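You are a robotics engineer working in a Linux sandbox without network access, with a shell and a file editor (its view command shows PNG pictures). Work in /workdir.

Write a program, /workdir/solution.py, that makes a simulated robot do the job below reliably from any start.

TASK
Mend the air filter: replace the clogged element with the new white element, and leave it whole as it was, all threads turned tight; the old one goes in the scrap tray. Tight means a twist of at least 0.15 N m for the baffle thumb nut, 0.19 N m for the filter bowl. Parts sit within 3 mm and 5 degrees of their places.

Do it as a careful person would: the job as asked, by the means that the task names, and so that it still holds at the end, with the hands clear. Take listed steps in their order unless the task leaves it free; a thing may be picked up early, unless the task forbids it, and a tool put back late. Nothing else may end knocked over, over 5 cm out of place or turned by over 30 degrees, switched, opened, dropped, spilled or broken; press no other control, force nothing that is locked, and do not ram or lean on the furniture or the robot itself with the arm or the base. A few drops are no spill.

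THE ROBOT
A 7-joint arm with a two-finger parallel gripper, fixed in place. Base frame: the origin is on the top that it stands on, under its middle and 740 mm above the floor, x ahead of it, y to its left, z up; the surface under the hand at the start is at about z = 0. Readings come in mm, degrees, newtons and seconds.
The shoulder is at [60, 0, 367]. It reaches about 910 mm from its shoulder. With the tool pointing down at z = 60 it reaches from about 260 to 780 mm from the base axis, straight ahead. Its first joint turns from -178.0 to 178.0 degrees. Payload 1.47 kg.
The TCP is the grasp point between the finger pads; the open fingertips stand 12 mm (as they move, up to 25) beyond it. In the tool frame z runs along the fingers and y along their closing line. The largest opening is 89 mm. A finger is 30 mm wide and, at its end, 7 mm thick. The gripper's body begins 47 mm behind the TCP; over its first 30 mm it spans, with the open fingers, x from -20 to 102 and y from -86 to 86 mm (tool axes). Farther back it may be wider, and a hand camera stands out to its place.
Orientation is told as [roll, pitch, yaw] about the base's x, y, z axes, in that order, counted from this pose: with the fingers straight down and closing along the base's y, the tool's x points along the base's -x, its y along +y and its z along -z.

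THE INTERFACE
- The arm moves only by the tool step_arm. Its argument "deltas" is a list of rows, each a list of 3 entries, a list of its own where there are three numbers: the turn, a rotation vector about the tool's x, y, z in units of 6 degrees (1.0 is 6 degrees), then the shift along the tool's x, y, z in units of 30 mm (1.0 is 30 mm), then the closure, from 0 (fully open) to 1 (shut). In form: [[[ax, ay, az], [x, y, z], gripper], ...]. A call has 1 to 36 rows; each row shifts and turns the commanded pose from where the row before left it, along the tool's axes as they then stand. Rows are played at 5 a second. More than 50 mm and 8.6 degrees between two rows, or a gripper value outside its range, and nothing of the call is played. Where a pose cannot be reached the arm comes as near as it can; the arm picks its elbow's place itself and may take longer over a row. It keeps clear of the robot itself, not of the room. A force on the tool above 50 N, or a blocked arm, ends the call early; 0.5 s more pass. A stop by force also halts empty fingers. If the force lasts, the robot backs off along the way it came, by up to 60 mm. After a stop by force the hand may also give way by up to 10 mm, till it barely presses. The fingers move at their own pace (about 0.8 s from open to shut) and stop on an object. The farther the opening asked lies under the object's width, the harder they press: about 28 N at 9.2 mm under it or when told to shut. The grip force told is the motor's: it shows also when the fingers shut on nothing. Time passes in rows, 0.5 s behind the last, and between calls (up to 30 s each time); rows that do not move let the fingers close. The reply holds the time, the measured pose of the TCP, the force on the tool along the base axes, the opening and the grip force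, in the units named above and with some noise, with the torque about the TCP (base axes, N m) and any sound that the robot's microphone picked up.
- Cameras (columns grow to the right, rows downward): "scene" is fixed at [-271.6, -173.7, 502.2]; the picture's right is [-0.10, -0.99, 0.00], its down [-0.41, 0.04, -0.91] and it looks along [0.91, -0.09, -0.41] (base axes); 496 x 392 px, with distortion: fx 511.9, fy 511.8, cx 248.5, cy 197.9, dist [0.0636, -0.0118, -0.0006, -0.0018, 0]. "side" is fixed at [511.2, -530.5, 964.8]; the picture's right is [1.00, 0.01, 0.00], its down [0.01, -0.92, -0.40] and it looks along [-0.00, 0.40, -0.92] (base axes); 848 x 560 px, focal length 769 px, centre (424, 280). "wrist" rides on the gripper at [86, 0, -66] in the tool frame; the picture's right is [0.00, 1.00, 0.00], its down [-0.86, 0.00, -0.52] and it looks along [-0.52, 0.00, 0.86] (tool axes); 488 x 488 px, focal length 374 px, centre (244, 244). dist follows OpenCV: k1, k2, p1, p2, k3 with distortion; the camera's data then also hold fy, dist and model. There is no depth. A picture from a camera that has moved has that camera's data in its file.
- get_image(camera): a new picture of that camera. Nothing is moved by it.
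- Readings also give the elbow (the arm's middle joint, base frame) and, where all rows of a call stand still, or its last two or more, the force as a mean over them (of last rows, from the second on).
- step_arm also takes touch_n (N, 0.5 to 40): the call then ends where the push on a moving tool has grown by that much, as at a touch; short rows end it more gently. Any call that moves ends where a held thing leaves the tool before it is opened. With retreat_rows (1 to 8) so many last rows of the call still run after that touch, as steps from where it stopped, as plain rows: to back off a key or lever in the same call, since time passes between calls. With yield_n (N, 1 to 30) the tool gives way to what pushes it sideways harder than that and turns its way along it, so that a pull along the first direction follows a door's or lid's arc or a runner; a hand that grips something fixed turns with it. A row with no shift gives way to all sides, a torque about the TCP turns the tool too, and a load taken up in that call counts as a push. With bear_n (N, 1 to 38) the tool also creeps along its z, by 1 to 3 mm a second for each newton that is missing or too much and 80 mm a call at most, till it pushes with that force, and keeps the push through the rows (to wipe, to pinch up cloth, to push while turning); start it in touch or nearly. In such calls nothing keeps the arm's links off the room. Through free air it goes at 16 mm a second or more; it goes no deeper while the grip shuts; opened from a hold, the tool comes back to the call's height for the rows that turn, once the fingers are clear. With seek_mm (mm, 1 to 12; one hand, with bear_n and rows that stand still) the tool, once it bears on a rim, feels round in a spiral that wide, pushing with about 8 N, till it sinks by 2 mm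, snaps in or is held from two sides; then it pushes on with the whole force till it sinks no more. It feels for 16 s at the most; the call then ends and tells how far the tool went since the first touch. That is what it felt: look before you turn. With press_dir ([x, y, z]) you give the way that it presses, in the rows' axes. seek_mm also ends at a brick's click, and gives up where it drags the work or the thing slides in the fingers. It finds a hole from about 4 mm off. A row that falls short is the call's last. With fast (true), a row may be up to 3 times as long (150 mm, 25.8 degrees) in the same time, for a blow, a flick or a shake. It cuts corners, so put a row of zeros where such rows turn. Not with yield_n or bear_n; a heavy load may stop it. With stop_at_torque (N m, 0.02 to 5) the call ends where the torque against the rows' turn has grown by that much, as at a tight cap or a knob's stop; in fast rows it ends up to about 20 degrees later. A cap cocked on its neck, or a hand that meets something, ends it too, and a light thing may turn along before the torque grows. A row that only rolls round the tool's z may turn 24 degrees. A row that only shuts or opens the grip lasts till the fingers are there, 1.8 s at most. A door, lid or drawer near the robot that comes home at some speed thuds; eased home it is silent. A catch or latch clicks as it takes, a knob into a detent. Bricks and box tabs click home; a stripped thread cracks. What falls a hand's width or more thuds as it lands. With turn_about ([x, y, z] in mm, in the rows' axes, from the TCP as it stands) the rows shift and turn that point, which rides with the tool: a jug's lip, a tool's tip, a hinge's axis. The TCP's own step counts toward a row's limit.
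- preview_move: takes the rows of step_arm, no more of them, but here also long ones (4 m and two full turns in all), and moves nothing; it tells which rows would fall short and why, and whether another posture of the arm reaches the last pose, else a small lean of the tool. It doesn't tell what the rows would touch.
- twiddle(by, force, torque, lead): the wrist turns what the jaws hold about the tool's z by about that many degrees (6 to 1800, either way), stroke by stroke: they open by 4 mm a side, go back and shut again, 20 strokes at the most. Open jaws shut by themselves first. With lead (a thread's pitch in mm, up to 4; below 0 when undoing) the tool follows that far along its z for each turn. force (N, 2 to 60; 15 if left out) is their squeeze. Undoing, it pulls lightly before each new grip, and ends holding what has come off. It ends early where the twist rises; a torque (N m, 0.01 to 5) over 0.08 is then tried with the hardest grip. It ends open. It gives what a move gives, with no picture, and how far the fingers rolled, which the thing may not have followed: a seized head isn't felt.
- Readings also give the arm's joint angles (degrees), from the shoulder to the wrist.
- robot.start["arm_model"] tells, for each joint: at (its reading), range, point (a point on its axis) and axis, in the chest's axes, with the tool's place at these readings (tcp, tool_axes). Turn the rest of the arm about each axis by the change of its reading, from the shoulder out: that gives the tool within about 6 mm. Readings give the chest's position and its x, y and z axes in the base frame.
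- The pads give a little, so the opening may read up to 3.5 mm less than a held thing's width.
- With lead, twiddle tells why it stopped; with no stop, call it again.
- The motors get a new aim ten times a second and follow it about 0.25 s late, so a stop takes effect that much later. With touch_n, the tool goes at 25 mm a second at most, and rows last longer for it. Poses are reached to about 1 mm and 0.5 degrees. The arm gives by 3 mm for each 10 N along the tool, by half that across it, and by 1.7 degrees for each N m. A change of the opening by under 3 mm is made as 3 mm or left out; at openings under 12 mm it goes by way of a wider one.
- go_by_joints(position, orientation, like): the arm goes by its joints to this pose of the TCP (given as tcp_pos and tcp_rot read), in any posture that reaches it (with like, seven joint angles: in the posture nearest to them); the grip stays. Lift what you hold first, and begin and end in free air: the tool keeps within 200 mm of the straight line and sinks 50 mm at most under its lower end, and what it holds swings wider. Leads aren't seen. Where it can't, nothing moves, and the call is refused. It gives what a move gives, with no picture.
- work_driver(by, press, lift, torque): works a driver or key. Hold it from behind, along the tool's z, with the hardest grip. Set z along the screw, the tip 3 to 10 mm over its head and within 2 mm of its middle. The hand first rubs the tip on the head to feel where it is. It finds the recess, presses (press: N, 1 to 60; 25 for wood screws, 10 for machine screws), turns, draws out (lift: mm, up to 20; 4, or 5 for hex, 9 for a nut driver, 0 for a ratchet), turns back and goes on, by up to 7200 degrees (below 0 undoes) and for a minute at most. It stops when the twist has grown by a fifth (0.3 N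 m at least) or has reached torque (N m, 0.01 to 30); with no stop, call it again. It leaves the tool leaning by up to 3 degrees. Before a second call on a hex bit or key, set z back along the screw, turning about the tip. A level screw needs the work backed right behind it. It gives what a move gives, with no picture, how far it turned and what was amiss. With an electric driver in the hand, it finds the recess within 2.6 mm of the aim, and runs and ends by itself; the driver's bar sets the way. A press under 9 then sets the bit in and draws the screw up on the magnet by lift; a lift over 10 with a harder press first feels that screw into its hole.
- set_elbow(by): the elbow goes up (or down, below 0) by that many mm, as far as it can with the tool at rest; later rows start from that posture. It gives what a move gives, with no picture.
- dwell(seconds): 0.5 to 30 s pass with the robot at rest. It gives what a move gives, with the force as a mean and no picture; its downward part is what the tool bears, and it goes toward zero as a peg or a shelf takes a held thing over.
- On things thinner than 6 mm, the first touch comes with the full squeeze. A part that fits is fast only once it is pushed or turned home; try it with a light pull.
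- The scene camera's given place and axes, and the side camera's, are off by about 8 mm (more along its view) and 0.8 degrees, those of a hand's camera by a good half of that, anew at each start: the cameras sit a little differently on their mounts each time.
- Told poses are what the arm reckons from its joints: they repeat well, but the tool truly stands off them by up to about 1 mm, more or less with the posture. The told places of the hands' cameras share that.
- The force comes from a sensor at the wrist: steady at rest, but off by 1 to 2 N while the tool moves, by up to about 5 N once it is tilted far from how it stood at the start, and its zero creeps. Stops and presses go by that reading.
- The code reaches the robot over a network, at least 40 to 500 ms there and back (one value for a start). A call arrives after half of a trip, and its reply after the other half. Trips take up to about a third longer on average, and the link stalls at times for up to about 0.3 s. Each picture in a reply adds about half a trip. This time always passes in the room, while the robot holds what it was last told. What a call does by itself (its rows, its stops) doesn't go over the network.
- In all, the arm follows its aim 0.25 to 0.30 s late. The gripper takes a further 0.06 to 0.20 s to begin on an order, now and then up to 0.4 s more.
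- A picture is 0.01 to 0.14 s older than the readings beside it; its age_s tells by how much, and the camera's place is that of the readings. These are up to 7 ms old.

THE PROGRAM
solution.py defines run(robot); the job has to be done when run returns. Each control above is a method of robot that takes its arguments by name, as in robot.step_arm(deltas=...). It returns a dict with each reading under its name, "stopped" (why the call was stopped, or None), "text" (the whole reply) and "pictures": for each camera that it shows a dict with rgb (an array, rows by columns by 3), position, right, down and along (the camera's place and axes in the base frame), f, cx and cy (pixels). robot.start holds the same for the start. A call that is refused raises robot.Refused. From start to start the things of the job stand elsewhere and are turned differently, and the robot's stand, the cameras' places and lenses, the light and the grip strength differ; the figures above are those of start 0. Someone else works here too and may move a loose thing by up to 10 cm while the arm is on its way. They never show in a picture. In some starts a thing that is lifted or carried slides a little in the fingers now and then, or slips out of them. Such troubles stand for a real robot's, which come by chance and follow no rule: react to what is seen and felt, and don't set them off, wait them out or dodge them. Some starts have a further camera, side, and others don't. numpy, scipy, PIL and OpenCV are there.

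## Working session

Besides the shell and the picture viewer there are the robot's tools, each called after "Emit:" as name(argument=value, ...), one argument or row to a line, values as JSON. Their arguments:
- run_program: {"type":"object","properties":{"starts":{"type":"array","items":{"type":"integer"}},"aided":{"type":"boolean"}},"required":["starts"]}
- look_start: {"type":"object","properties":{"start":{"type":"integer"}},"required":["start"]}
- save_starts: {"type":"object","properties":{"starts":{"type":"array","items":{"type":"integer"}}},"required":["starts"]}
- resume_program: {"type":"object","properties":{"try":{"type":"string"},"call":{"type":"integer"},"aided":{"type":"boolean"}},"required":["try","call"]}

Start 0 reads:
time_s: 0.0
tcp_pos: [449.7, -109.7, 344.1]
tcp_rot: [0.0, 0.0, 0.0]
contact_force: [0.0, 0.0, 0.0]
wrist_torque: [0.0, 0.0, 0.0]
width: 88.8
grasp_force: 0.1
joint angles: [-102.7, -50.3, 66.0, 124.1, 44.9, 84.3, 126.7]
elbow: [153.0, 195.9, 571.0]
chest position: [0.0, 0.1, 367.0]
chest axes: [[1.0, 0.0, 0.0], [0.0, 1.0, 0.0], [0.0, 0.0, 1.0]]
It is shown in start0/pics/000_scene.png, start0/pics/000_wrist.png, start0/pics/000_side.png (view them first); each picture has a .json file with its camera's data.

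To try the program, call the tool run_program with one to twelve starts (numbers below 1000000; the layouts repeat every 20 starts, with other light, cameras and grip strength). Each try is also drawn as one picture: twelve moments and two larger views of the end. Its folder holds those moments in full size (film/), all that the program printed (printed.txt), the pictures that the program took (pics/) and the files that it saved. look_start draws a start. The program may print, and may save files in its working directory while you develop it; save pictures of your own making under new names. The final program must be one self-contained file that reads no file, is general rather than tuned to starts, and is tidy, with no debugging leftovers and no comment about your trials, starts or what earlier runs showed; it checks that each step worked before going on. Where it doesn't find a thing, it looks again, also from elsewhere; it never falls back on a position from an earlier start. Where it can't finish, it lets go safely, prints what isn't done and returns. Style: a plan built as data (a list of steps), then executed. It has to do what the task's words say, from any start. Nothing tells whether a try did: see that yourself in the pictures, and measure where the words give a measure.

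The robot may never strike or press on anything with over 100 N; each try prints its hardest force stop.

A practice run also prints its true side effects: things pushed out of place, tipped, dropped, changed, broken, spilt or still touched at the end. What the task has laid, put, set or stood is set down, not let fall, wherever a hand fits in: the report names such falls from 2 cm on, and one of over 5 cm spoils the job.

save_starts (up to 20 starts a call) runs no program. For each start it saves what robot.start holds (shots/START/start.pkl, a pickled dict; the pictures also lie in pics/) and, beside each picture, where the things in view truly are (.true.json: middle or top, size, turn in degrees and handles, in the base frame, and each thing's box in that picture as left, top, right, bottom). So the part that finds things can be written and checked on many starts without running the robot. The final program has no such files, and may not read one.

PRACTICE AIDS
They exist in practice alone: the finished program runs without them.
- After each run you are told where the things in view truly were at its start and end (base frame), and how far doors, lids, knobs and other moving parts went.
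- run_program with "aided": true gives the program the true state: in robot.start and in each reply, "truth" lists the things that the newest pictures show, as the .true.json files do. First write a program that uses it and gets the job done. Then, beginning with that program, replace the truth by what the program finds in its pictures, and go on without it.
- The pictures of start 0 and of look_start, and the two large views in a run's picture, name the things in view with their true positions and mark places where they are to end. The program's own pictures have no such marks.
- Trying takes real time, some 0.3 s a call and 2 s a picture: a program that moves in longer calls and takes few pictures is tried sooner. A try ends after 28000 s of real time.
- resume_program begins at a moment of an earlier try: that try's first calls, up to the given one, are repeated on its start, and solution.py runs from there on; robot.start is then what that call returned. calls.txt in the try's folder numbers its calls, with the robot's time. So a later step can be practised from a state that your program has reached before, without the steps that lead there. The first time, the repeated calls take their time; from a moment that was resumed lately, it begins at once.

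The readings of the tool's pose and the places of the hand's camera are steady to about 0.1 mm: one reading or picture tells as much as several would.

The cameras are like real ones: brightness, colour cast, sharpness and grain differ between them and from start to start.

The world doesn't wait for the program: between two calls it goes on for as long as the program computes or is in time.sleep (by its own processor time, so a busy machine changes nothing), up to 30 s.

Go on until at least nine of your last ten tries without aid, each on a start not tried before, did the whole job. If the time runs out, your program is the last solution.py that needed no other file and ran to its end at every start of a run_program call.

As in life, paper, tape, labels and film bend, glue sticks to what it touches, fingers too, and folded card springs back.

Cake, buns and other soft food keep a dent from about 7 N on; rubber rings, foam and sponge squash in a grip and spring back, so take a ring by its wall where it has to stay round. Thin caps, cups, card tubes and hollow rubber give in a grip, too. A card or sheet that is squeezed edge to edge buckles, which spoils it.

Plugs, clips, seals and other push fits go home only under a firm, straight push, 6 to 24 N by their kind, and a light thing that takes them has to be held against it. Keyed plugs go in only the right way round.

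```bash
cd /workdir; ls -laR . | head -50; cat start0/pics/*.json; nproc; python3 -c "import cv2, scipy, numpy; print(cv2.__version__, scipy.__version__, numpy.__version__)"
```

```text
.:
total 16
drwxr-xr-x  4 agent agent 4096 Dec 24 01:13 .
drwxr-xr-x 22 root  root  4096 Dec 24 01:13 ..
drwxr-xr-x  2 agent agent 4096 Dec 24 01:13 pics
drwxr-xr-x  3 agent agent 4096 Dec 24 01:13 start0

./pics:
total 8
drwxr-xr-x 2 agent agent 4096 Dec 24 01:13 .
drwxr-xr-x 4 agent agent 4096 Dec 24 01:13 ..

./start0:
total 12
drwxr-xr-x 3 agent agent 4096 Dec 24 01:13 .
drwxr-xr-x 4 agent agent 4096 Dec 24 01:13 ..
drwxr-xr-x 2 agent agent 4096 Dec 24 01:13 pics

./start0/pics:
total 1196
drwxr-xr-x 2 agent agent   4096 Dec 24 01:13 .
drwxr-xr-x 3 agent agent   4096 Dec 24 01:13 ..
-rw-r--r-- 1 agent agent    277 Jan  1  1970 000_scene.json
-rw-r--r-- 1 agent agent 247192 Jan  1  1970 000_scene.png
-rw-r--r-- 1 agent agent    195 Jan  1  1970 000_side.json
-rw-r--r-- 1 agent agent 659264 Jan  1  1970 000_side.png
-rw-r--r-- 1 agent agent    192 Jan  1  1970 000_wrist.json
-rw-r--r-- 1 agent agent 294084 Jan  1  1970 000_wrist.png
{"position": [-271.6, -173.7, 502.2], "right": [-0.1027, -0.9947, 0.0], "down": [-0.4064, 0.042, -0.9127], "along": [0.9079, -0.0937, -0.4086], "f": 511.9, "cx": 248.5, "cy": 197.9, "fy": 511.8, "dist": [0.0636, -0.0118, -0.0006, -0.0018, 0], "model": "radial", "age_s": 0.027}{"position": [511.2, -530.5, 964.8], "right": [0.9999, 0.0104, 0.0], "down": [0.0095, -0.9153, -0.4027], "along": [-0.0042, 0.4026, -0.9153], "f": 769.3, "cx": 424.0, "cy": 280.0, "age_s": 0.047}{"position": [363.9, -109.9, 410.0], "right": [-0.001, 1.0, 0.0001], "down": [0.8561, 0.0009, 0.5169], "along": [0.5169, 0.0006, -0.8561], "f": 373.9, "cx": 244.0, "cy": 244.0, "age_s": 0.021}2
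4.12.0 1.16.1 2.3.5
```

View /workdir/start0/pics/000_scene.png

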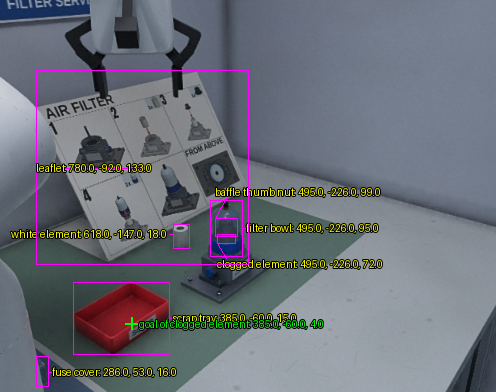

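View /workdir/start0/pics/000_wrist.png

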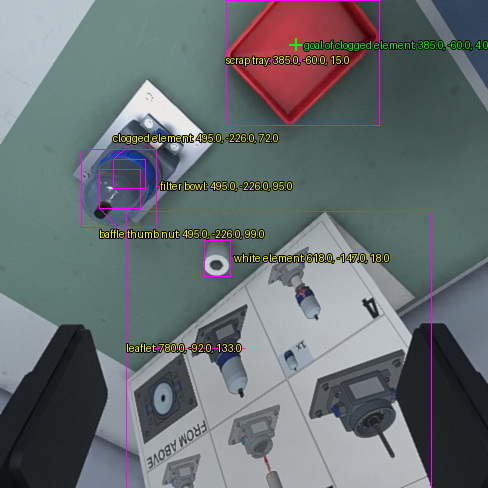

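View /workdir/start0/pics/000_side.png

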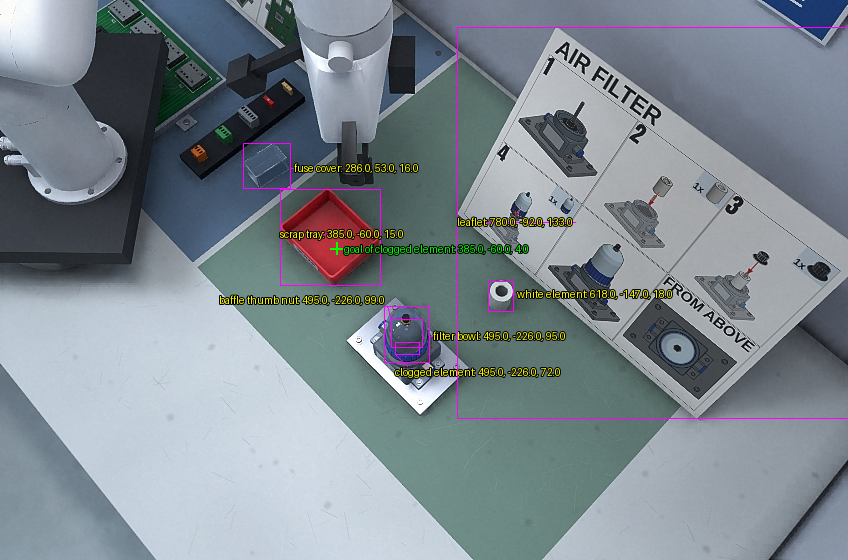

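Emit:
save_starts(
  starts=[0,1,2,3,4,5,6,7,8,9,10,11,12,13,14,15,16,17,18,19],
)

```text
shots/0: start.pkl, pics/000_scene.true.json, pics/000_wrist.true.json, pics/000_side.true.json
shots/1: start.pkl, pics/000_scene.true.json, pics/000_wrist.true.json, pics/000_side.true.json
shots/2: start.pkl, pics/000_scene.true.json, pics/000_wrist.true.json, pics/000_side.true.json
shots/3: start.pkl, pics/000_scene.true.json, pics/000_wrist.true.json, pics/000_side.true.json
shots/4: start.pkl, pics/000_scene.true.json, pics/000_wrist.true.json, pics/000_side.true.json
shots/5: start.pkl, pics/000_scene.true.json, pics/000_wrist.true.json, pics/000_side.true.json
shots/6: start.pkl, pics/000_scene.true.json, pics/000_wrist.true.json, pics/000_side.true.json
shots/7: start.pkl, pics/000_scene.true.json, pics/000_wrist.true.json, pics/000_side.true.json
shots/8: start.pkl, pics/000_scene.true.json, pics/000_wrist.true.json, pics/000_side.true.json
shots/9: start.pkl, pics/000_scene.true.json, pics/000_wrist.true.json, pics/000_side.true.json
shots/10: start.pkl, pics/000_scene.true.json, pics/000_wrist.true.json, pics/000_side.true.json
shots/11: start.pkl, pics/000_scene.true.json, pics/000_wrist.true.json, pics/000_side.true.json
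shots/12: start.pkl, pics/000_scene.true.json, pics/000_wrist.true.json, pics/000_side.true.json
shots/13: start.pkl, pics/000_scene.true.json, pics/000_wrist.true.json, pics/000_side.true.json
shots/14: start.pkl, pics/000_scene.true.json, pics/000_wrist.true.json, pics/000_side.true.json
shots/15: start.pkl, pics/000_scene.true.json, pics/000_wrist.true.json, pics/000_side.true.json
shots/16: start.pkl, pics/000_scene.true.json, pics/000_wrist.true.json, pics/000_side.true.json
shots/17: start.pkl, pics/000_scene.true.json, pics/000_wrist.true.json, pics/000_side.true.json
shots/18: start.pkl, pics/000_scene.true.json, pics/000_wrist.true.json, pics/000_side.true.json
shots/19: start.pkl, pics/000_scene.true.json, pics/000_wrist.true.json, pics/000_side.true.json
```

```bash
cd /workdir; ls -R shots/0; cat shots/0/pics/000_side.true.json; echo; python3 -c "
import pickle
d=pickle.load(open('shots/0/start.pkl','rb'))
for k,v in d.items():
    if k=='pictures':
        for c,p in v.items():
            print(c,{a:(b if a!='rgb' else b.shape) for a,b in p.items()})
    else: print(k,v)
"
```

```text
shots/0:
pics
start.pkl

shots/0/pics:
000_scene.json
000_scene.png
000_scene.true.json
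000_side.json
000_side.png
000_side.true.json
000_wrist.json
000_wrist.png
000_wrist.true.json
{"time_s": 0.0, "things": [{"name": "white element", "centre": [618.0, -147.0, 18.0], "size": [30.0, 30.0, 36.0], "yaw": 108.0, "tilt": 0, "foot_top_z": [0.0, 36.0], "box": [488, 281, 513, 311]}, {"name": "baffle thumb nut", "centre": [495.0, -226.0, 99.0], "size": [37.0, 37.0, 19.0], "yaw": -45.0, "tilt": 0, "foot_top_z": [90.0, 109.0], "box": [391, 319, 422, 347]}, {"name": "filter bowl", "centre": [495.0, -226.0, 95.0], "size": [55.0, 55.0, 98.0], "yaw": -45.0, "tilt": 0, "foot_top_z": [46.0, 144.0], "box": [384, 306, 429, 362]}, {"name": "clogged element", "centre": [495.0, -226.0, 72.0], "size": [30.0, 30.0, 36.0], "yaw": -45.0, "tilt": 0, "foot_top_z": [54.0, 90.0], "box": [395, 342, 419, 354]}, {"name": "scrap tray", "top": [385.0, -60.0, 4.0], "size": [100.0, 80.0], "yaw": 135.0}, {"name": "scrap tray", "centre": [385.0, -60.0, 15.0], "size": [110.0, 90.0, 30.0], "yaw": -45.0, "tilt": 0, "foot_top_z": [0.0, 30.0], "box": [280, 189, 380, 285]}, {"name": "fuse cover", "centre": [286.0, 53.0, 16.0], "size": [53.0, 33.0, 31.0], "yaw": 39.0, "tilt": 0, "foot_top_z": [0.0, 31.0], "box": [243, 143, 290, 188]}, {"name": "leaflet", "centre": [780.0, -92.0, 133.0], "size": [420.0, 193.0, 265.0], "yaw": -44.0, "tilt": 0, "foot_top_z": [0.0, 265.0], "box": [457, 27, 848, 418]}]}
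stopped None
text time_s: 0.0
tcp_pos: [449.7, -109.7, 344.1]
tcp_rot: [0.0, 0.0, 0.0]
contact_force: [0.0, 0.0, 0.0]
wrist_torque: [0.0, 0.0, 0.0]
width: 88.8
grasp_force: 0.1
joint angles: [-102.7, -50.3, 66.0, 124.1, 44.9, 84.3, 126.7]
elbow: [153.0, 195.9, 571.0]
chest position: [0.0, 0.1, 367.0]
chest axes: [[1.0, 0.0, 0.0], [0.0, 1.0, 0.0], [0.0, 0.0, 1.0]]
time_s 0.0
tcp_pos [449.7, -109.7, 344.1]
tcp_rot [0.0, 0.0, 0.0]
contact_force [0.0, 0.0, 0.0]
wrist_torque [0.0, 0.0, 0.0]
width 88.8
grasp_force 0.1
joint angles [-102.7, -50.3, 66.0, 124.1, 44.9, 84.3, 126.7]
elbow [153.0, 195.9, 571.0]
chest position [0.0, 0.1, 367.0]
chest axes [[1.0, 0.0, 0.0], [0.0, 1.0, 0.0], [0.0, 0.0, 1.0]]
scene {'position': array([-271.6, -173.7,  502.2]), 'right': array([-0.1027, -0.9947,  0.    ]), 'down': array([-0.4064,  0.042 , -0.9127]), 'along': array([ 0.9079, -0.0937, -0.4086]), 'f': 511.9, 'cx': 248.5, 'cy': 197.9, 'fy': 511.8, 'dist': array([ 0.0636, -0.0118, -0.0006, -0.0018,  0.    ]), 'model': 'radial', 'age_s': 0.027, 'rgb': (392, 496, 3)}
wrist {'position': array([ 363.9, -109.9,  410. ]), 'right': array([-1.e-03,  1.e+00,  1.e-04]), 'down': array([0.8561, 0.0009, 0.5169]), 'along': array([ 5.169e-01,  6.000e-04, -8.561e-01]), 'f': 373.9, 'cx': 244.0, 'cy': 244.0, 'age_s': 0.021, 'rgb': (488, 488, 3)}
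side {'position': array([ 511.2, -530.5,  964.8]), 'right': array([0.9999, 0.0104, 0.    ]), 'down': array([ 0.0095, -0.9153, -0.4027]), 'along': array([-0.0042,  0.4026, -0.9153]), 'f': 769.3, 'cx': 424.0, 'cy': 280.0, 'age_s': 0.047, 'rgb': (560, 848, 3)}
arm_model {'at': [-102.71, -50.28, 66.0, 124.15, 44.93, 84.27, 126.7], 'range': [[-175.0, 175.0], [-116.0, 118.0], [-175.0, 175.0], [-3.0, 181.0], [-175.0, 175.0], [-95.0, 178.0], [-175.0, 175.0]], 'point': [[60.0, 0.0, 0.0], [60.0, 0.0, 0.0], [109.6, 219.9, 187.3], [153.4, 196.0, 203.7], [404.4, -48.7, 224.1], [404.4, -48.7, 224.1], [449.8, -109.7, 127.1]], 'axis': [[0.0, 0.0, 1.0], [0.9755, -0.22, 0.0], [0.1692, 0.7503, 0.639], [0.5252, 0.48, -0.7027], [0.5952, -0.7973, -0.0998], [0.8013, 0.5982, 0.0], [0.0001, -0.0001, -1.0]], 'slides': [False, False, False, False, False, False, False], 'tcp': [449.8, -109.7, -22.7], 'tool_axes': [[-1.0, -0.0007, -0.0001], [-0.0007, 1.0, -0.0001], [0.0001, -0.0001, -1.0]]}
```

```bash
cd /workdir; python3 -c "
import pickle,json
for s in range(20):
    d=pickle.load(open(f'shots/{s}/start.pkl','rb'))
    print(s,d['tcp_pos'],d['tcp_rot'],{c:(p['position'],p['rgb'].shape[:2],round(p['f'])) for c,p in d['pictures'].items()})
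    seen={}
    for c in d['pictures']:
        t=json.load(open(f'shots/{s}/pics/000_{c}.true.json'))
        print('   ',c,str(t)[:100]) if s==0 else None
"
```

```text
0 [449.7, -109.7, 344.1] [0.0, 0.0, 0.0] {'scene': (array([-271.6, -173.7,  502.2]), (392, 496), 512), 'wrist': (array([ 363.9, -109.9,  410. ]), (488, 488), 374), 'side': (array([ 511.2, -530.5,  964.8]), (560, 848), 769)}
    scene {'time_s': 0.0, 'things': [{'name': 'white element', 'centre': [618.0, -147.0, 18.0], 'size': [30.0,
    wrist {'time_s': 0.0, 'things': [{'name': 'white element', 'centre': [618.0, -147.0, 18.0], 'size': [30.0,
    side {'time_s': 0.0, 'things': [{'name': 'white element', 'centre': [618.0, -147.0, 18.0], 'size': [30.0,
1 [328.4, -383.8, 358.1] [0.0, 0.0, 0.0] {'scene': (array([ 83.1, 575.5, 333.7]), (392, 496), 494), 'wrist': (array([ 241.9, -384. ,  423.9]), (488, 488), 374), 'side': (array([ 317.9, -325.5,  947.7]), (560, 848), 769)}
2 [124.6, -506.8, 378.3] [-0.1, 0.0, 0.0] {'scene': (array([-232.4,  139.8,  378.1]), (392, 496), 518), 'wrist': (array([  38.4, -506.8,  444.1]), (488, 488), 374), 'side': (array([   3.8, -690.4,  956.2]), (560, 848), 662)}
3 [289.0, 437.3, 371.3] [0.0, 0.0, -0.1] {'scene': (array([-238.2,  403.3,  446.3]), (392, 496), 432), 'wrist': (array([202.6, 437.4, 437.3]), (488, 488), 374), 'side': (array([513.8, -49.7, 930.3]), (560, 848), 618)}
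4 [454.3, -265.9, 409.7] [0.1, 0.1, 0.0] {'scene': (array([-277.7, -297.1,  395.8]), (392, 496), 518), 'wrist': (array([ 367.5, -266.4,  475.3]), (488, 488), 374), 'side': (array([ 534.8, -490. ,  952.8]), (560, 848), 655)}
5 [290.5, -277.2, 376.4] [0.0, 0.1, 0.0] {'scene': (array([103.1, 595.8, 452.3]), (392, 496), 457), 'wrist': (array([ 203.9, -277.4,  442.5]), (488, 488), 374), 'side': (array([-943.5,  449.2,  696.2]), (560, 848), 769)}
6 [460.9, -36.8, 324.8] [-0.1, 0.1, -0.1] {'scene': (array([-163.9,  476.5,  518.5]), (392, 496), 442), 'wrist': (array([374.8, -36.3, 390.9]), (488, 488), 374), 'side': (array([483.2,  26.3, 972.8]), (560, 848), 769)}
7 [355.1, 147.8, 389.8] [0.0, 0.1, 0.0] {'scene': (array([-158.4,  450.3,  340.5]), (392, 496), 504), 'wrist': (array([268.4, 148.3, 455.9]), (488, 488), 374), 'side': (array([ 228.4, -414.8, 1269.2]), (560, 848), 769)}
8 [342.0, 311.6, 412.7] [0.0, 0.0, -0.1] {'scene': (array([-584.3,  468.5,  379.4]), (392, 496), 518), 'wrist': (array([255.8, 312.1, 478.6]), (488, 488), 374), 'side': (array([  15.8, -319. ,  641.8]), (560, 848), 769)}
9 [344.9, -308.5, 422.5] [0.0, 0.0, 0.0] {'scene': (array([ 54.3, 501.6, 540.2]), (392, 496), 427), 'wrist': (array([ 259. , -308. ,  488.4]), (488, 488), 374), 'side': (array([ 366.8, -472.6,  963. ]), (560, 848), 585)}
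10 [427.6, -176.7, 319.6] [0.0, 0.0, 0.0] {'scene': (array([312.9, 318.3, 400.5]), (392, 496), 428), 'wrist': (array([ 341.6, -177.3,  385.2]), (488, 488), 374), 'side': (array([  -6.5, -292.8,  904.8]), (560, 848), 769)}
11 [452.8, -97.6, 374.5] [0.0, 0.0, -0.1] {'scene': (array([-310.8,  -45.3,  393.9]), (392, 496), 491), 'wrist': (array([366.1, -97.2, 440.4]), (488, 488), 374), 'side': (array([427.7, -93. , 952.2]), (560, 848), 769)}
12 [453.4, -96.5, 379.7] [0.0, -0.1, 0.0] {'scene': (array([205.9, 499. , 352.4]), (392, 496), 448), 'wrist': (array([366.9, -96. , 445.6]), (488, 488), 374), 'side': (array([ 490.8, -648.5,  760.6]), (560, 848), 769)}
13 [358.4, 113.9, 414.5] [0.1, 0.0, 0.0] {'scene': (array([-284.2,  725.9,  547.5]), (392, 496), 518), 'wrist': (array([272.3, 114.3, 480.3]), (488, 488), 374), 'side': (array([ 315. , -331.2,  931.3]), (560, 848), 726)}
14 [413.5, -208.1, 375.5] [0.0, 0.0, 0.0] {'scene': (array([-144.9,  659.6,  517.3]), (392, 496), 518), 'wrist': (array([ 326.5, -208.1,  441.4]), (488, 488), 374), 'side': (array([ 351.3, -329.3,  956. ]), (560, 848), 769)}
15 [302.2, -261.7, 363.8] [0.0, 0.0, 0.0] {'scene': (array([ 12. , 441.9, 363.8]), (392, 496), 455), 'wrist': (array([ 215.6, -262.2,  429.6]), (488, 488), 374), 'side': (array([ 256.2, -224.5,  935.5]), (560, 848), 769)}
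16 [436.1, -161.8, 392.4] [0.0, 0.0, 0.0] {'scene': (array([ 53.5, 400.6, 506.4]), (392, 496), 436), 'wrist': (array([ 349.3, -161.6,  458.4]), (488, 488), 374), 'side': (array([ 435.4, -412.5,  928.6]), (560, 848), 769)}
17 [285.8, 379.4, 330.3] [0.1, 0.1, 0.1] {'scene': (array([-277.4,  408.5,  389.2]), (392, 496), 476), 'wrist': (array([199.9, 379.7, 396.1]), (488, 488), 374), 'side': (array([ 742.7,  -24.8, 1257.4]), (560, 848), 769)}
18 [457.1, 52.3, 403.1] [0.1, 0.0, 0.0] {'scene': (array([-12.9, 432.2, 500. ]), (392, 496), 449), 'wrist': (array([370.2,  51.9, 469. ]), (488, 488), 374), 'side': (array([ 265.4, -273.1,  936.7]), (560, 848), 725)}
19 [422.9, -8.0, 384.0] [0.0, 0.0, 0.0] {'scene': (array([ 54.3, 467. , 439.1]), (392, 496), 457), 'wrist': (array([336.6,  -8.5, 449.7]), (488, 488), 374), 'side': (array([ 281.1, -316. ,  935.1]), (560, 848), 769)}
```

```bash
cd /workdir; python3 -c "
import pickle,json
import numpy as np
for s in range(20):
    d=pickle.load(open(f'shots/{s}/start.pkl','rb'))
    seen={}
    for c in d['pictures']:
        t=json.load(open(f'shots/{s}/pics/000_{c}.true.json'))
        for th in t['things']:
            if 'centre' in th:
                seen.setdefault(th['name'],[th,[]])[1].append(c[:2])
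    print(s,d['tcp_pos'],d['joint angles'])
    for n,(th,cs) in seen.items():
        print('    ',n,th['centre'],th['size'],th['yaw'],th['foot_top_z'],cs, 'r=%.0f'%np.hypot(*th['centre'][:2]))
"
python3 -c "
import pickle,cv2,numpy as np
for cam in ['wrist','scene','side']:
  for k in range(0,20,10 if cam!='side' else 20):
    ims=[]
    for s in range(k,k+(10 if cam!='side' else 20)):
        d=pickle.load(open(f'/workdir/shots/{s}/start.pkl','rb'))
        im=d['pictures'][cam]['rgb'][:,:,::-1].copy()
        if cam=='side': im=cv2.resize(im,None,fx=.55,fy=.55,interpolation=cv2.INTER_AREA)
        cv2.putText(im,str(s),(5,25),0,1,(0,255,255),2)
        ims.append(im)
    while len(ims)%4: ims.append(ims[0]*0)
    cv2.imwrite(f'/workdir/pics/m_{cam}{k}.png',np.vstack([np.hstack(ims[i:i+4]) for i in range(0,len(ims),4)]))
"
```

```text
0 [449.7, -109.7, 344.1] [-102.7, -50.3, 66.0, 124.1, 44.9, 84.3, 126.7]
     white element [618.0, -147.0, 18.0] [30.0, 30.0, 36.0] 108.0 [0.0, 36.0] ['sc', 'wr', 'si'] r=635
     baffle thumb nut [495.0, -226.0, 99.0] [37.0, 37.0, 19.0] -45.0 [90.0, 109.0] ['sc', 'wr', 'si'] r=544
     filter bowl [495.0, -226.0, 95.0] [55.0, 55.0, 98.0] -45.0 [46.0, 144.0] ['sc', 'wr', 'si'] r=544
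     clogged element [495.0, -226.0, 72.0] [30.0, 30.0, 36.0] -45.0 [54.0, 90.0] ['sc', 'wr', 'si'] r=544
     scrap tray [385.0, -60.0, 15.0] [110.0, 90.0, 30.0] -45.0 [0.0, 30.0] ['sc', 'wr', 'si'] r=390
     fuse cover [286.0, 53.0, 16.0] [53.0, 33.0, 31.0] 39.0 [0.0, 31.0] ['sc', 'wr', 'si'] r=291
     leaflet [780.0, -92.0, 133.0] [420.0, 193.0, 265.0] -44.0 [0.0, 265.0] ['sc', 'wr', 'si'] r=785
1 [328.4, -383.8, 358.1] [-55.7, -1.3, 0.7, 113.3, 0.0, 68.0, 125.0]
     white element [510.0, -99.0, 18.0] [30.0, 30.0, 36.0] 127.0 [0.0, 36.0] ['sc', 'wr', 'si'] r=520
     baffle thumb nut [424.0, -156.0, 99.0] [37.0, 37.0, 19.0] -45.0 [90.0, 109.0] ['sc', 'wr', 'si'] r=452
     filter bowl [424.0, -156.0, 95.0] [55.0, 55.0, 98.0] -45.0 [46.0, 144.0] ['sc', 'wr', 'si'] r=452
     clogged element [424.0, -156.0, 72.0] [30.0, 30.0, 36.0] -45.0 [54.0, 90.0] ['sc', 'wr', 'si'] r=452
2 [124.6, -506.8, 378.3] [-80.6, 6.3, -2.3, 100.9, 0.3, 72.7, 97.0]
     white element [246.0, -680.0, 18.0] [30.0, 30.0, 36.0] -49.0 [0.0, 36.0] ['sc', 'wr', 'si'] r=723
     baffle thumb nut [290.0, -510.0, 99.0] [37.0, 37.0, 19.0] -90.0 [90.0, 109.0] ['sc', 'wr', 'si'] r=587
     filter bowl [290.0, -510.0, 95.0] [55.0, 55.0, 98.0] -90.0 [46.0, 144.0] ['sc', 'wr', 'si'] r=587
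     clogged element [290.0, -510.0, 72.0] [30.0, 30.0, 36.0] -90.0 [54.0, 90.0] ['sc', 'wr', 'si'] r=587
3 [289.0, 437.3, 371.3] [55.1, 3.2, 7.5, 105.8, -0.5, 71.0, -117.2]
     white element [709.0, 266.0, 18.0] [30.0, 30.0, 36.0] 40.0 [0.0, 36.0] ['sc', 'wr', 'si'] r=757
     baffle thumb nut [460.0, 240.0, 99.0] [37.0, 37.0, 19.0] 0.0 [90.0, 109.0] ['sc', 'wr', 'si'] r=519
     filter bowl [460.0, 240.0, 95.0] [55.0, 55.0, 98.0] 0.0 [46.0, 144.0] ['sc', 'wr', 'si'] r=519
     clogged element [460.0, 240.0, 72.0] [30.0, 30.0, 36.0] 0.0 [54.0, 90.0] ['sc', 'wr', 'si'] r=519
     leaflet [471.0, 491.0, 133.0] [420.0, 193.0, 265.0] -2.0 [0.0, 265.0] ['sc', 'wr', 'si'] r=680
     scrap tray [265.0, 280.0, 15.0] [110.0, 90.0, 30.0] 0.0 [0.0, 30.0] ['sc', 'wr', 'si'] r=386
     fuse cover [115.0, 290.0, 16.0] [53.0, 33.0, 31.0] 84.0 [0.0, 31.0] ['sc', 'wr', 'si'] r=312
     beige fuse [35.0, 398.0, 16.0] [5.0, 19.0, 19.0] 90.0 [7.0, 26.0] ['sc', 'wr', 'si'] r=400
     red fuse [35.0, 362.0, 16.0] [5.0, 19.0, 19.0] 90.0 [7.0, 26.0] ['sc', 'wr', 'si'] r=364
     grey terminal block [35.0, 323.0, 17.0] [30.0, 15.0, 24.0] 0.0 [4.0, 29.0] ['sc', 'wr', 'si'] r=325
4 [454.3, -265.9, 409.7] [-4.1, -0.8, -29.7, 104.2, -0.4, 76.7, 146.3]
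     white element [570.0, -261.0, 18.0] [30.0, 30.0, 36.0] 114.0 [0.0, 36.0] ['sc', 'wr', 'si'] r=627
     baffle thumb nut [566.0, -156.0, 99.0] [37.0, 37.0, 19.0] -45.0 [90.0, 109.0] ['sc', 'wr', 'si'] r=587
     filter bowl [566.0, -156.0, 95.0] [55.0, 55.0, 98.0] -45.0 [46.0, 144.0] ['sc', 'wr', 'si'] r=587
     clogged element [566.0, -156.0, 72.0] [30.0, 30.0, 36.0] -45.0 [54.0, 90.0] ['sc', 'wr', 'si'] r=587
5 [290.5, -277.2, 376.4] [-55.6, -22.8, 4.6, 131.1, 1.8, 71.7, 128.1]
     white element [553.0, -149.0, 18.0] [30.0, 30.0, 36.0] -113.0 [0.0, 36.0] ['sc', 'wr', 'si'] r=573
     baffle thumb nut [495.0, -85.0, 99.0] [37.0, 37.0, 19.0] -45.0 [90.0, 109.0] ['sc', 'wr', 'si'] r=502
     filter bowl [495.0, -85.0, 95.0] [55.0, 55.0, 98.0] -45.0 [46.0, 144.0] ['sc', 'wr', 'si'] r=502
     clogged element [495.0, -85.0, 72.0] [30.0, 30.0, 36.0] -45.0 [54.0, 90.0] ['sc', 'wr', 'si'] r=502
6 [460.9, -36.8, 324.8] [83.2, 60.0, -112.9, 125.7, 52.8, 89.0, 131.7]
     white element [688.0, 242.0, 18.0] [30.0, 30.0, 36.0] -172.0 [0.0, 36.0] ['sc', 'wr', 'si'] r=729
     baffle thumb nut [560.0, 240.0, 99.0] [37.0, 37.0, 19.0] 0.0 [90.0, 109.0] ['sc', 'wr', 'si'] r=609
     filter bowl [560.0, 240.0, 95.0] [55.0, 55.0, 98.0] 0.0 [46.0, 144.0] ['sc', 'wr', 'si'] r=609
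     clogged element [560.0, 240.0, 72.0] [30.0, 30.0, 36.0] 0.0 [54.0, 90.0] ['sc', 'wr', 'si'] r=609
7 [355.1, 147.8, 389.8] [65.5, -34.8, -30.3, 133.2, -17.0, 78.3, -136.5]
     white element [560.0, -148.0, 18.0] [30.0, 30.0, 36.0] -81.0 [0.0, 36.0] ['sc', 'wr', 'si'] r=579
     baffle thumb nut [389.0, -120.0, 99.0] [37.0, 37.0, 19.0] -45.0 [90.0, 109.0] ['sc', 'wr', 'si'] r=407
     filter bowl [389.0, -120.0, 95.0] [55.0, 55.0, 98.0] -45.0 [46.0, 144.0] ['sc', 'wr', 'si'] r=407
     clogged element [389.0, -120.0, 72.0] [30.0, 30.0, 36.0] -45.0 [54.0, 90.0] ['sc', 'wr', 'si'] r=407
     leaflet [572.0, 92.0, 133.0] [420.0, 193.0, 265.0] -45.0 [0.0, 265.0] ['sc', 'wr', 'si'] r=579
     scrap tray [279.0, 46.0, 15.0] [110.0, 90.0, 30.0] -45.0 [0.0, 30.0] ['sc', 'wr', 'si'] r=283
     fuse cover [180.0, 159.0, 16.0] [53.0, 33.0, 31.0] 39.0 [0.0, 31.0] ['sc', 'wr', 'si'] r=240
     beige fuse [200.0, 292.0, 16.0] [5.0, 19.0, 19.0] 45.0 [7.0, 26.0] ['sc', 'wr', 'si'] r=354
     red fuse [175.0, 267.0, 16.0] [5.0, 19.0, 19.0] 45.0 [7.0, 26.0] ['sc', 'wr', 'si'] r=319
     parts holder [138.0, 230.0, 7.0] [48.0, 200.0, 13.0] -45.0 [0.0, 13.0] ['sc', 'wr', 'si'] r=268
8 [342.0, 311.6, 412.7] [37.5, -11.6, 9.3, 115.0, 1.9, 76.5, -133.8]
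     white element [650.0, 164.0, 18.0] [30.0, 30.0, 36.0] -44.0 [0.0, 36.0] ['sc', 'wr', 'si'] r=670
     baffle thumb nut [510.0, 290.0, 99.0] [37.0, 37.0, 19.0] 0.0 [90.0, 109.0] ['sc', 'wr', 'si'] r=587
     filter bowl [510.0, 290.0, 95.0] [55.0, 55.0, 98.0] 0.0 [46.0, 144.0] ['sc', 'wr', 'si'] r=587
     clogged element [510.0, 290.0, 72.0] [30.0, 30.0, 36.0] 0.0 [54.0, 90.0] ['sc', 'wr', 'si'] r=587
     scrap tray [315.0, 330.0, 15.0] [110.0, 90.0, 30.0] 0.0 [0.0, 30.0] ['sc', 'wr', 'si'] r=456
     fuse cover [165.0, 340.0, 16.0] [53.0, 33.0, 31.0] 84.0 [0.0, 31.0] ['sc', 'wr', 'si'] r=378
     leaflet [604.0, 460.0, 133.0] [420.0, 193.0, 265.0] -3.0 [0.0, 265.0] ['sc', 'wr', 'si'] r=759
9 [344.9, -308.5, 422.5] [-50.8, -11.5, 3.1, 113.5, 0.6, 78.1, 132.2]
     white element [464.0, -319.0, 18.0] [30.0, 30.0, 36.0] 125.0 [0.0, 36.0] ['sc', 'wr', 'si'] r=563
     baffle thumb nut [460.0, -120.0, 99.0] [37.0, 37.0, 19.0] -45.0 [90.0, 109.0] ['sc', 'wr', 'si'] r=475
     filter bowl [460.0, -120.0, 95.0] [55.0, 55.0, 98.0] -45.0 [46.0, 144.0] ['sc', 'wr', 'si'] r=475
     clogged element [460.0, -120.0, 72.0] [30.0, 30.0, 36.0] -45.0 [54.0, 90.0] ['sc', 'wr', 'si'] r=475
10 [427.6, -176.7, 319.6] [-51.5, -12.3, 24.4, 130.1, 5.7, 61.3, 149.6]
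     white element [361.0, -623.0, 18.0] [30.0, 30.0, 36.0] 47.0 [0.0, 36.0] ['sc', 'wr', 'si'] r=720
     baffle thumb nut [290.0, -410.0, 99.0] [37.0, 37.0, 19.0] -90.0 [90.0, 109.0] ['sc', 'wr', 'si'] r=502
     filter bowl [290.0, -410.0, 95.0] [55.0, 55.0, 98.0] -90.0 [46.0, 144.0] ['sc', 'wr', 'si'] r=502
     clogged element [290.0, -410.0, 72.0] [30.0, 30.0, 36.0] -90.0 [54.0, 90.0] ['sc', 'wr', 'si'] r=502
     leaflet [543.0, -352.0, 133.0] [420.0, 193.0, 265.0] -82.0 [0.0, 265.0] ['sc', 'wr', 'si'] r=647
     scrap tray [330.0, -215.0, 15.0] [110.0, 90.0, 30.0] -90.0 [0.0, 30.0] ['sc', 'wr', 'si'] r=394
     fuse cover [340.0, -65.0, 16.0] [53.0, 33.0, 31.0] -6.0 [0.0, 31.0] ['sc', 'wr', 'si'] r=346
     red fuse [412.0, 15.0, 16.0] [5.0, 19.0, 19.0] 0.0 [7.0, 26.0] ['sc', 'wr', 'si'] r=412
     beige fuse [448.0, 15.0, 16.0] [5.0, 19.0, 19.0] 0.0 [7.0, 26.0] ['sc', 'wr', 'si'] r=448
     grey terminal block [373.0, 15.0, 17.0] [30.0, 15.0, 24.0] -90.0 [4.0, 29.0] ['sc', 'wr', 'si'] r=373
     green terminal block [327.0, 15.0, 17.0] [20.0, 15.0, 24.0] -90.0 [4.0, 29.0] ['sc', 'wr', 'si'] r=327
     parts holder [360.0, 15.0, 7.0] [48.0, 200.0, 13.0] -90.0 [0.0, 13.0] ['sc', 'wr', 'si'] r=360
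     orange terminal block [281.0, 15.0, 17.0] [15.0, 15.0, 24.0] -90.0 [4.0, 29.0] ['sc', 'wr', 'si'] r=281
11 [452.8, -97.6, 374.5] [-99.6, -47.3, 63.1, 120.6, 41.1, 86.6, 130.8]
     white element [579.0, 374.0, 18.0] [30.0, 30.0, 36.0] 174.0 [0.0, 36.0] ['sc', 'wr', 'si'] r=689
     baffle thumb nut [510.0, 290.0, 99.0] [37.0, 37.0, 19.0] 0.0 [90.0, 109.0] ['sc', 'wr', 'si'] r=587
     filter bowl [510.0, 290.0, 95.0] [55.0, 55.0, 98.0] 0.0 [46.0, 144.0] ['sc', 'wr', 'si'] r=587
     clogged element [510.0, 290.0, 72.0] [30.0, 30.0, 36.0] 0.0 [54.0, 90.0] ['sc', 'wr', 'si'] r=587
12 [453.4, -96.5, 379.7] [-99.5, -47.2, 62.7, 119.9, 40.8, 87.3, 130.9]
     white element [699.0, -260.0, 18.0] [30.0, 30.0, 36.0] -169.0 [0.0, 36.0] ['sc', 'wr', 'si'] r=746
     baffle thumb nut [566.0, -156.0, 99.0] [37.0, 37.0, 19.0] -45.0 [90.0, 109.0] ['sc', 'wr', 'si'] r=587
     filter bowl [566.0, -156.0, 95.0] [55.0, 55.0, 98.0] -45.0 [46.0, 144.0] ['sc', 'wr', 'si'] r=587
     clogged element [566.0, -156.0, 72.0] [30.0, 30.0, 36.0] -45.0 [54.0, 90.0] ['sc', 'wr', 'si'] r=587
     scrap tray [456.0, 11.0, 15.0] [110.0, 90.0, 30.0] -45.0 [0.0, 30.0] ['sc', 'wr', 'si'] r=456
     fuse cover [357.0, 124.0, 16.0] [53.0, 33.0, 31.0] 39.0 [0.0, 31.0] ['sc', 'wr', 'si'] r=378
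     leaflet [765.0, 32.0, 133.0] [420.0, 193.0, 265.0] -51.0 [0.0, 265.0] ['sc', 'wr', 'si'] r=766
13 [358.4, 113.9, 414.5] [65.7, -39.0, -32.3, 130.4, -19.7, 84.3, -138.4]
     white element [474.0, -52.0, 18.0] [30.0, 30.0, 36.0] 7.0 [0.0, 36.0] ['sc', 'wr', 'si'] r=477
     baffle thumb nut [424.0, -156.0, 99.0] [37.0, 37.0, 19.0] -45.0 [90.0, 109.0] ['sc', 'wr', 'si'] r=452
     filter bowl [424.0, -156.0, 95.0] [55.0, 55.0, 98.0] -45.0 [46.0, 144.0] ['sc', 'wr', 'si'] r=452
     clogged element [424.0, -156.0, 72.0] [30.0, 30.0, 36.0] -45.0 [54.0, 90.0] ['sc', 'wr', 'si'] r=452
     leaflet [542.0, 95.0, 133.0] [420.0, 193.0, 265.0] -40.0 [0.0, 265.0] ['sc', 'wr', 'si'] r=550
     fuse cover [216.0, 124.0, 16.0] [53.0, 33.0, 31.0] 39.0 [0.0, 31.0] ['sc', 'wr', 'si'] r=249
     scrap tray [315.0, 11.0, 15.0] [110.0, 90.0, 30.0] -45.0 [0.0, 30.0] ['sc', 'wr', 'si'] r=315
     beige fuse [235.0, 257.0, 16.0] [5.0, 19.0, 19.0] 45.0 [7.0, 26.0] ['sc', 'wr', 'si'] r=348
     red fuse [210.0, 231.0, 16.0] [5.0, 19.0, 19.0] 45.0 [7.0, 26.0] ['sc', 'wr', 'si'] r=312
     grey terminal block [182.0, 203.0, 17.0] [30.0, 15.0, 24.0] -45.0 [4.0, 29.0] ['sc', 'wr', 'si'] r=273
14 [413.5, -208.1, 375.5] [-53.5, -14.0, 20.9, 122.5, 5.2, 70.6, 145.0]
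     white element [660.0, -182.0, 18.0] [30.0, 30.0, 36.0] 180.0 [0.0, 36.0] ['sc', 'wr', 'si'] r=685
     baffle thumb nut [566.0, -156.0, 99.0] [37.0, 37.0, 19.0] -45.0 [90.0, 109.0] ['sc', 'wr', 'si'] r=587
     filter bowl [566.0, -156.0, 95.0] [55.0, 55.0, 98.0] -45.0 [46.0, 144.0] ['sc', 'wr', 'si'] r=587
     clogged element [566.0, -156.0, 72.0] [30.0, 30.0, 36.0] -45.0 [54.0, 90.0] ['sc', 'wr', 'si'] r=587
     scrap tray [456.0, 11.0, 15.0] [110.0, 90.0, 30.0] -45.0 [0.0, 30.0] ['sc', 'wr', 'si'] r=456
15 [302.2, -261.7, 363.8] [-52.6, -23.4, 4.6, 133.6, 2.0, 69.7, 131.0]
     white element [549.0, -90.0, 18.0] [30.0, 30.0, 36.0] -145.0 [0.0, 36.0] ['sc', 'wr', 'si'] r=556
     baffle thumb nut [495.0, -156.0, 99.0] [37.0, 37.0, 19.0] -45.0 [90.0, 109.0] ['sc', 'wr', 'si'] r=519
     filter bowl [495.0, -156.0, 95.0] [55.0, 55.0, 98.0] -45.0 [46.0, 144.0] ['sc', 'wr', 'si'] r=519
     clogged element [495.0, -156.0, 72.0] [30.0, 30.0, 36.0] -45.0 [54.0, 90.0] ['sc', 'wr', 'si'] r=519
16 [436.1, -161.8, 392.4] [-50.8, -14.8, 24.5, 120.1, 6.4, 73.6, 151.2]
     white element [589.0, -209.0, 18.0] [30.0, 30.0, 36.0] 64.0 [0.0, 36.0] ['sc', 'wr', 'si'] r=625
     baffle thumb nut [495.0, -156.0, 99.0] [37.0, 37.0, 19.0] -45.0 [90.0, 109.0] ['sc', 'wr', 'si'] r=519
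     filter bowl [495.0, -156.0, 95.0] [55.0, 55.0, 98.0] -45.0 [46.0, 144.0] ['sc', 'wr', 'si'] r=519
     clogged element [495.0, -156.0, 72.0] [30.0, 30.0, 36.0] -45.0 [54.0, 90.0] ['sc', 'wr', 'si'] r=519
     scrap tray [385.0, 11.0, 15.0] [110.0, 90.0, 30.0] -45.0 [0.0, 30.0] ['sc', 'wr', 'si'] r=385
     leaflet [734.0, -45.0, 133.0] [420.0, 193.0, 265.0] -55.0 [0.0, 265.0] ['sc', 'wr', 'si'] r=735
17 [285.8, 379.4, 330.3] [48.6, -5.4, 10.2, 122.3, 1.2, 63.0, -121.8]
     white element [607.0, 341.0, 18.0] [30.0, 30.0, 36.0] 149.0 [0.0, 36.0] ['sc', 'wr', 'si'] r=696
     baffle thumb nut [510.0, 290.0, 99.0] [37.0, 37.0, 19.0] 0.0 [90.0, 109.0] ['sc', 'wr', 'si'] r=587
     filter bowl [510.0, 290.0, 95.0] [55.0, 55.0, 98.0] 0.0 [46.0, 144.0] ['sc', 'wr', 'si'] r=587
     clogged element [510.0, 290.0, 72.0] [30.0, 30.0, 36.0] 0.0 [54.0, 90.0] ['sc', 'wr', 'si'] r=587
     scrap tray [315.0, 330.0, 15.0] [110.0, 90.0, 30.0] 0.0 [0.0, 30.0] ['sc', 'wr', 'si'] r=456
     fuse cover [165.0, 340.0, 16.0] [53.0, 33.0, 31.0] 84.0 [0.0, 31.0] ['sc', 'wr', 'si'] r=378
     grey terminal block [85.0, 373.0, 17.0] [30.0, 15.0, 24.0] 0.0 [4.0, 29.0] ['sc', 'wr', 'si'] r=383
     red fuse [85.0, 412.0, 16.0] [5.0, 19.0, 19.0] 90.0 [7.0, 26.0] ['sc', 'wr', 'si'] r=421
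     green terminal block [85.0, 327.0, 17.0] [20.0, 15.0, 24.0] 0.0 [4.0, 29.0] ['sc', 'wr', 'si'] r=338
     leaflet [505.0, 566.0, 133.0] [420.0, 193.0, 265.0] 6.0 [0.0, 265.0] ['sc', 'wr', 'si'] r=759
     parts holder [85.0, 360.0, 7.0] [48.0, 200.0, 13.0] 0.0 [0.0, 13.0] ['sc', 'wr', 'si'] r=370
     orange terminal block [85.0, 281.0, 17.0] [15.0, 15.0, 24.0] 0.0 [4.0, 29.0] ['sc', 'wr', 'si'] r=294
18 [457.1, 52.3, 403.1] [86.4, -39.6, -59.0, 118.0, -33.2, 85.8, -143.0]
     white element [550.0, -224.0, 18.0] [30.0, 30.0, 36.0] 79.0 [0.0, 36.0] ['sc', 'wr', 'si'] r=594
     baffle thumb nut [424.0, -156.0, 99.0] [37.0, 37.0, 19.0] -45.0 [90.0, 109.0] ['sc', 'wr', 'si'] r=452
     filter bowl [424.0, -156.0, 95.0] [55.0, 55.0, 98.0] -45.0 [46.0, 144.0] ['sc', 'wr', 'si'] r=452
     clogged element [424.0, -156.0, 72.0] [30.0, 30.0, 36.0] -45.0 [54.0, 90.0] ['sc', 'wr', 'si'] r=452
     leaflet [614.0, 76.0, 133.0] [420.0, 193.0, 265.0] -49.0 [0.0, 265.0] ['sc', 'wr', 'si'] r=619
     scrap tray [315.0, 11.0, 15.0] [110.0, 90.0, 30.0] -45.0 [0.0, 30.0] ['sc', 'wr', 'si'] r=315
19 [422.9, -8.0, 384.0] [76.5, -50.8, -54.6, 126.5, -39.2, 89.1, -144.5]
     white element [542.0, -178.0, 18.0] [30.0, 30.0, 36.0] -100.0 [0.0, 36.0] ['sc', 'wr', 'si'] r=570
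     baffle thumb nut [460.0, -120.0, 99.0] [37.0, 37.0, 19.0] -45.0 [90.0, 109.0] ['sc', 'wr', 'si'] r=475
     filter bowl [460.0, -120.0, 95.0] [55.0, 55.0, 98.0] -45.0 [46.0, 144.0] ['sc', 'wr', 'si'] r=475
     clogged element [460.0, -120.0, 72.0] [30.0, 30.0, 36.0] -45.0 [54.0, 90.0] ['sc', 'wr', 'si'] r=475
     scrap tray [350.0, 46.0, 15.0] [110.0, 90.0, 30.0] -45.0 [0.0, 30.0] ['sc', 'wr', 'si'] r=353
     leaflet [688.0, -58.0, 133.0] [420.0, 193.0, 265.0] -56.0 [0.0, 265.0] ['sc', 'wr', 'si'] r=690
     fuse cover [251.0, 159.0, 16.0] [53.0, 33.0, 31.0] 39.0 [0.0, 31.0] ['sc', 'wr', 'si'] r=297
```

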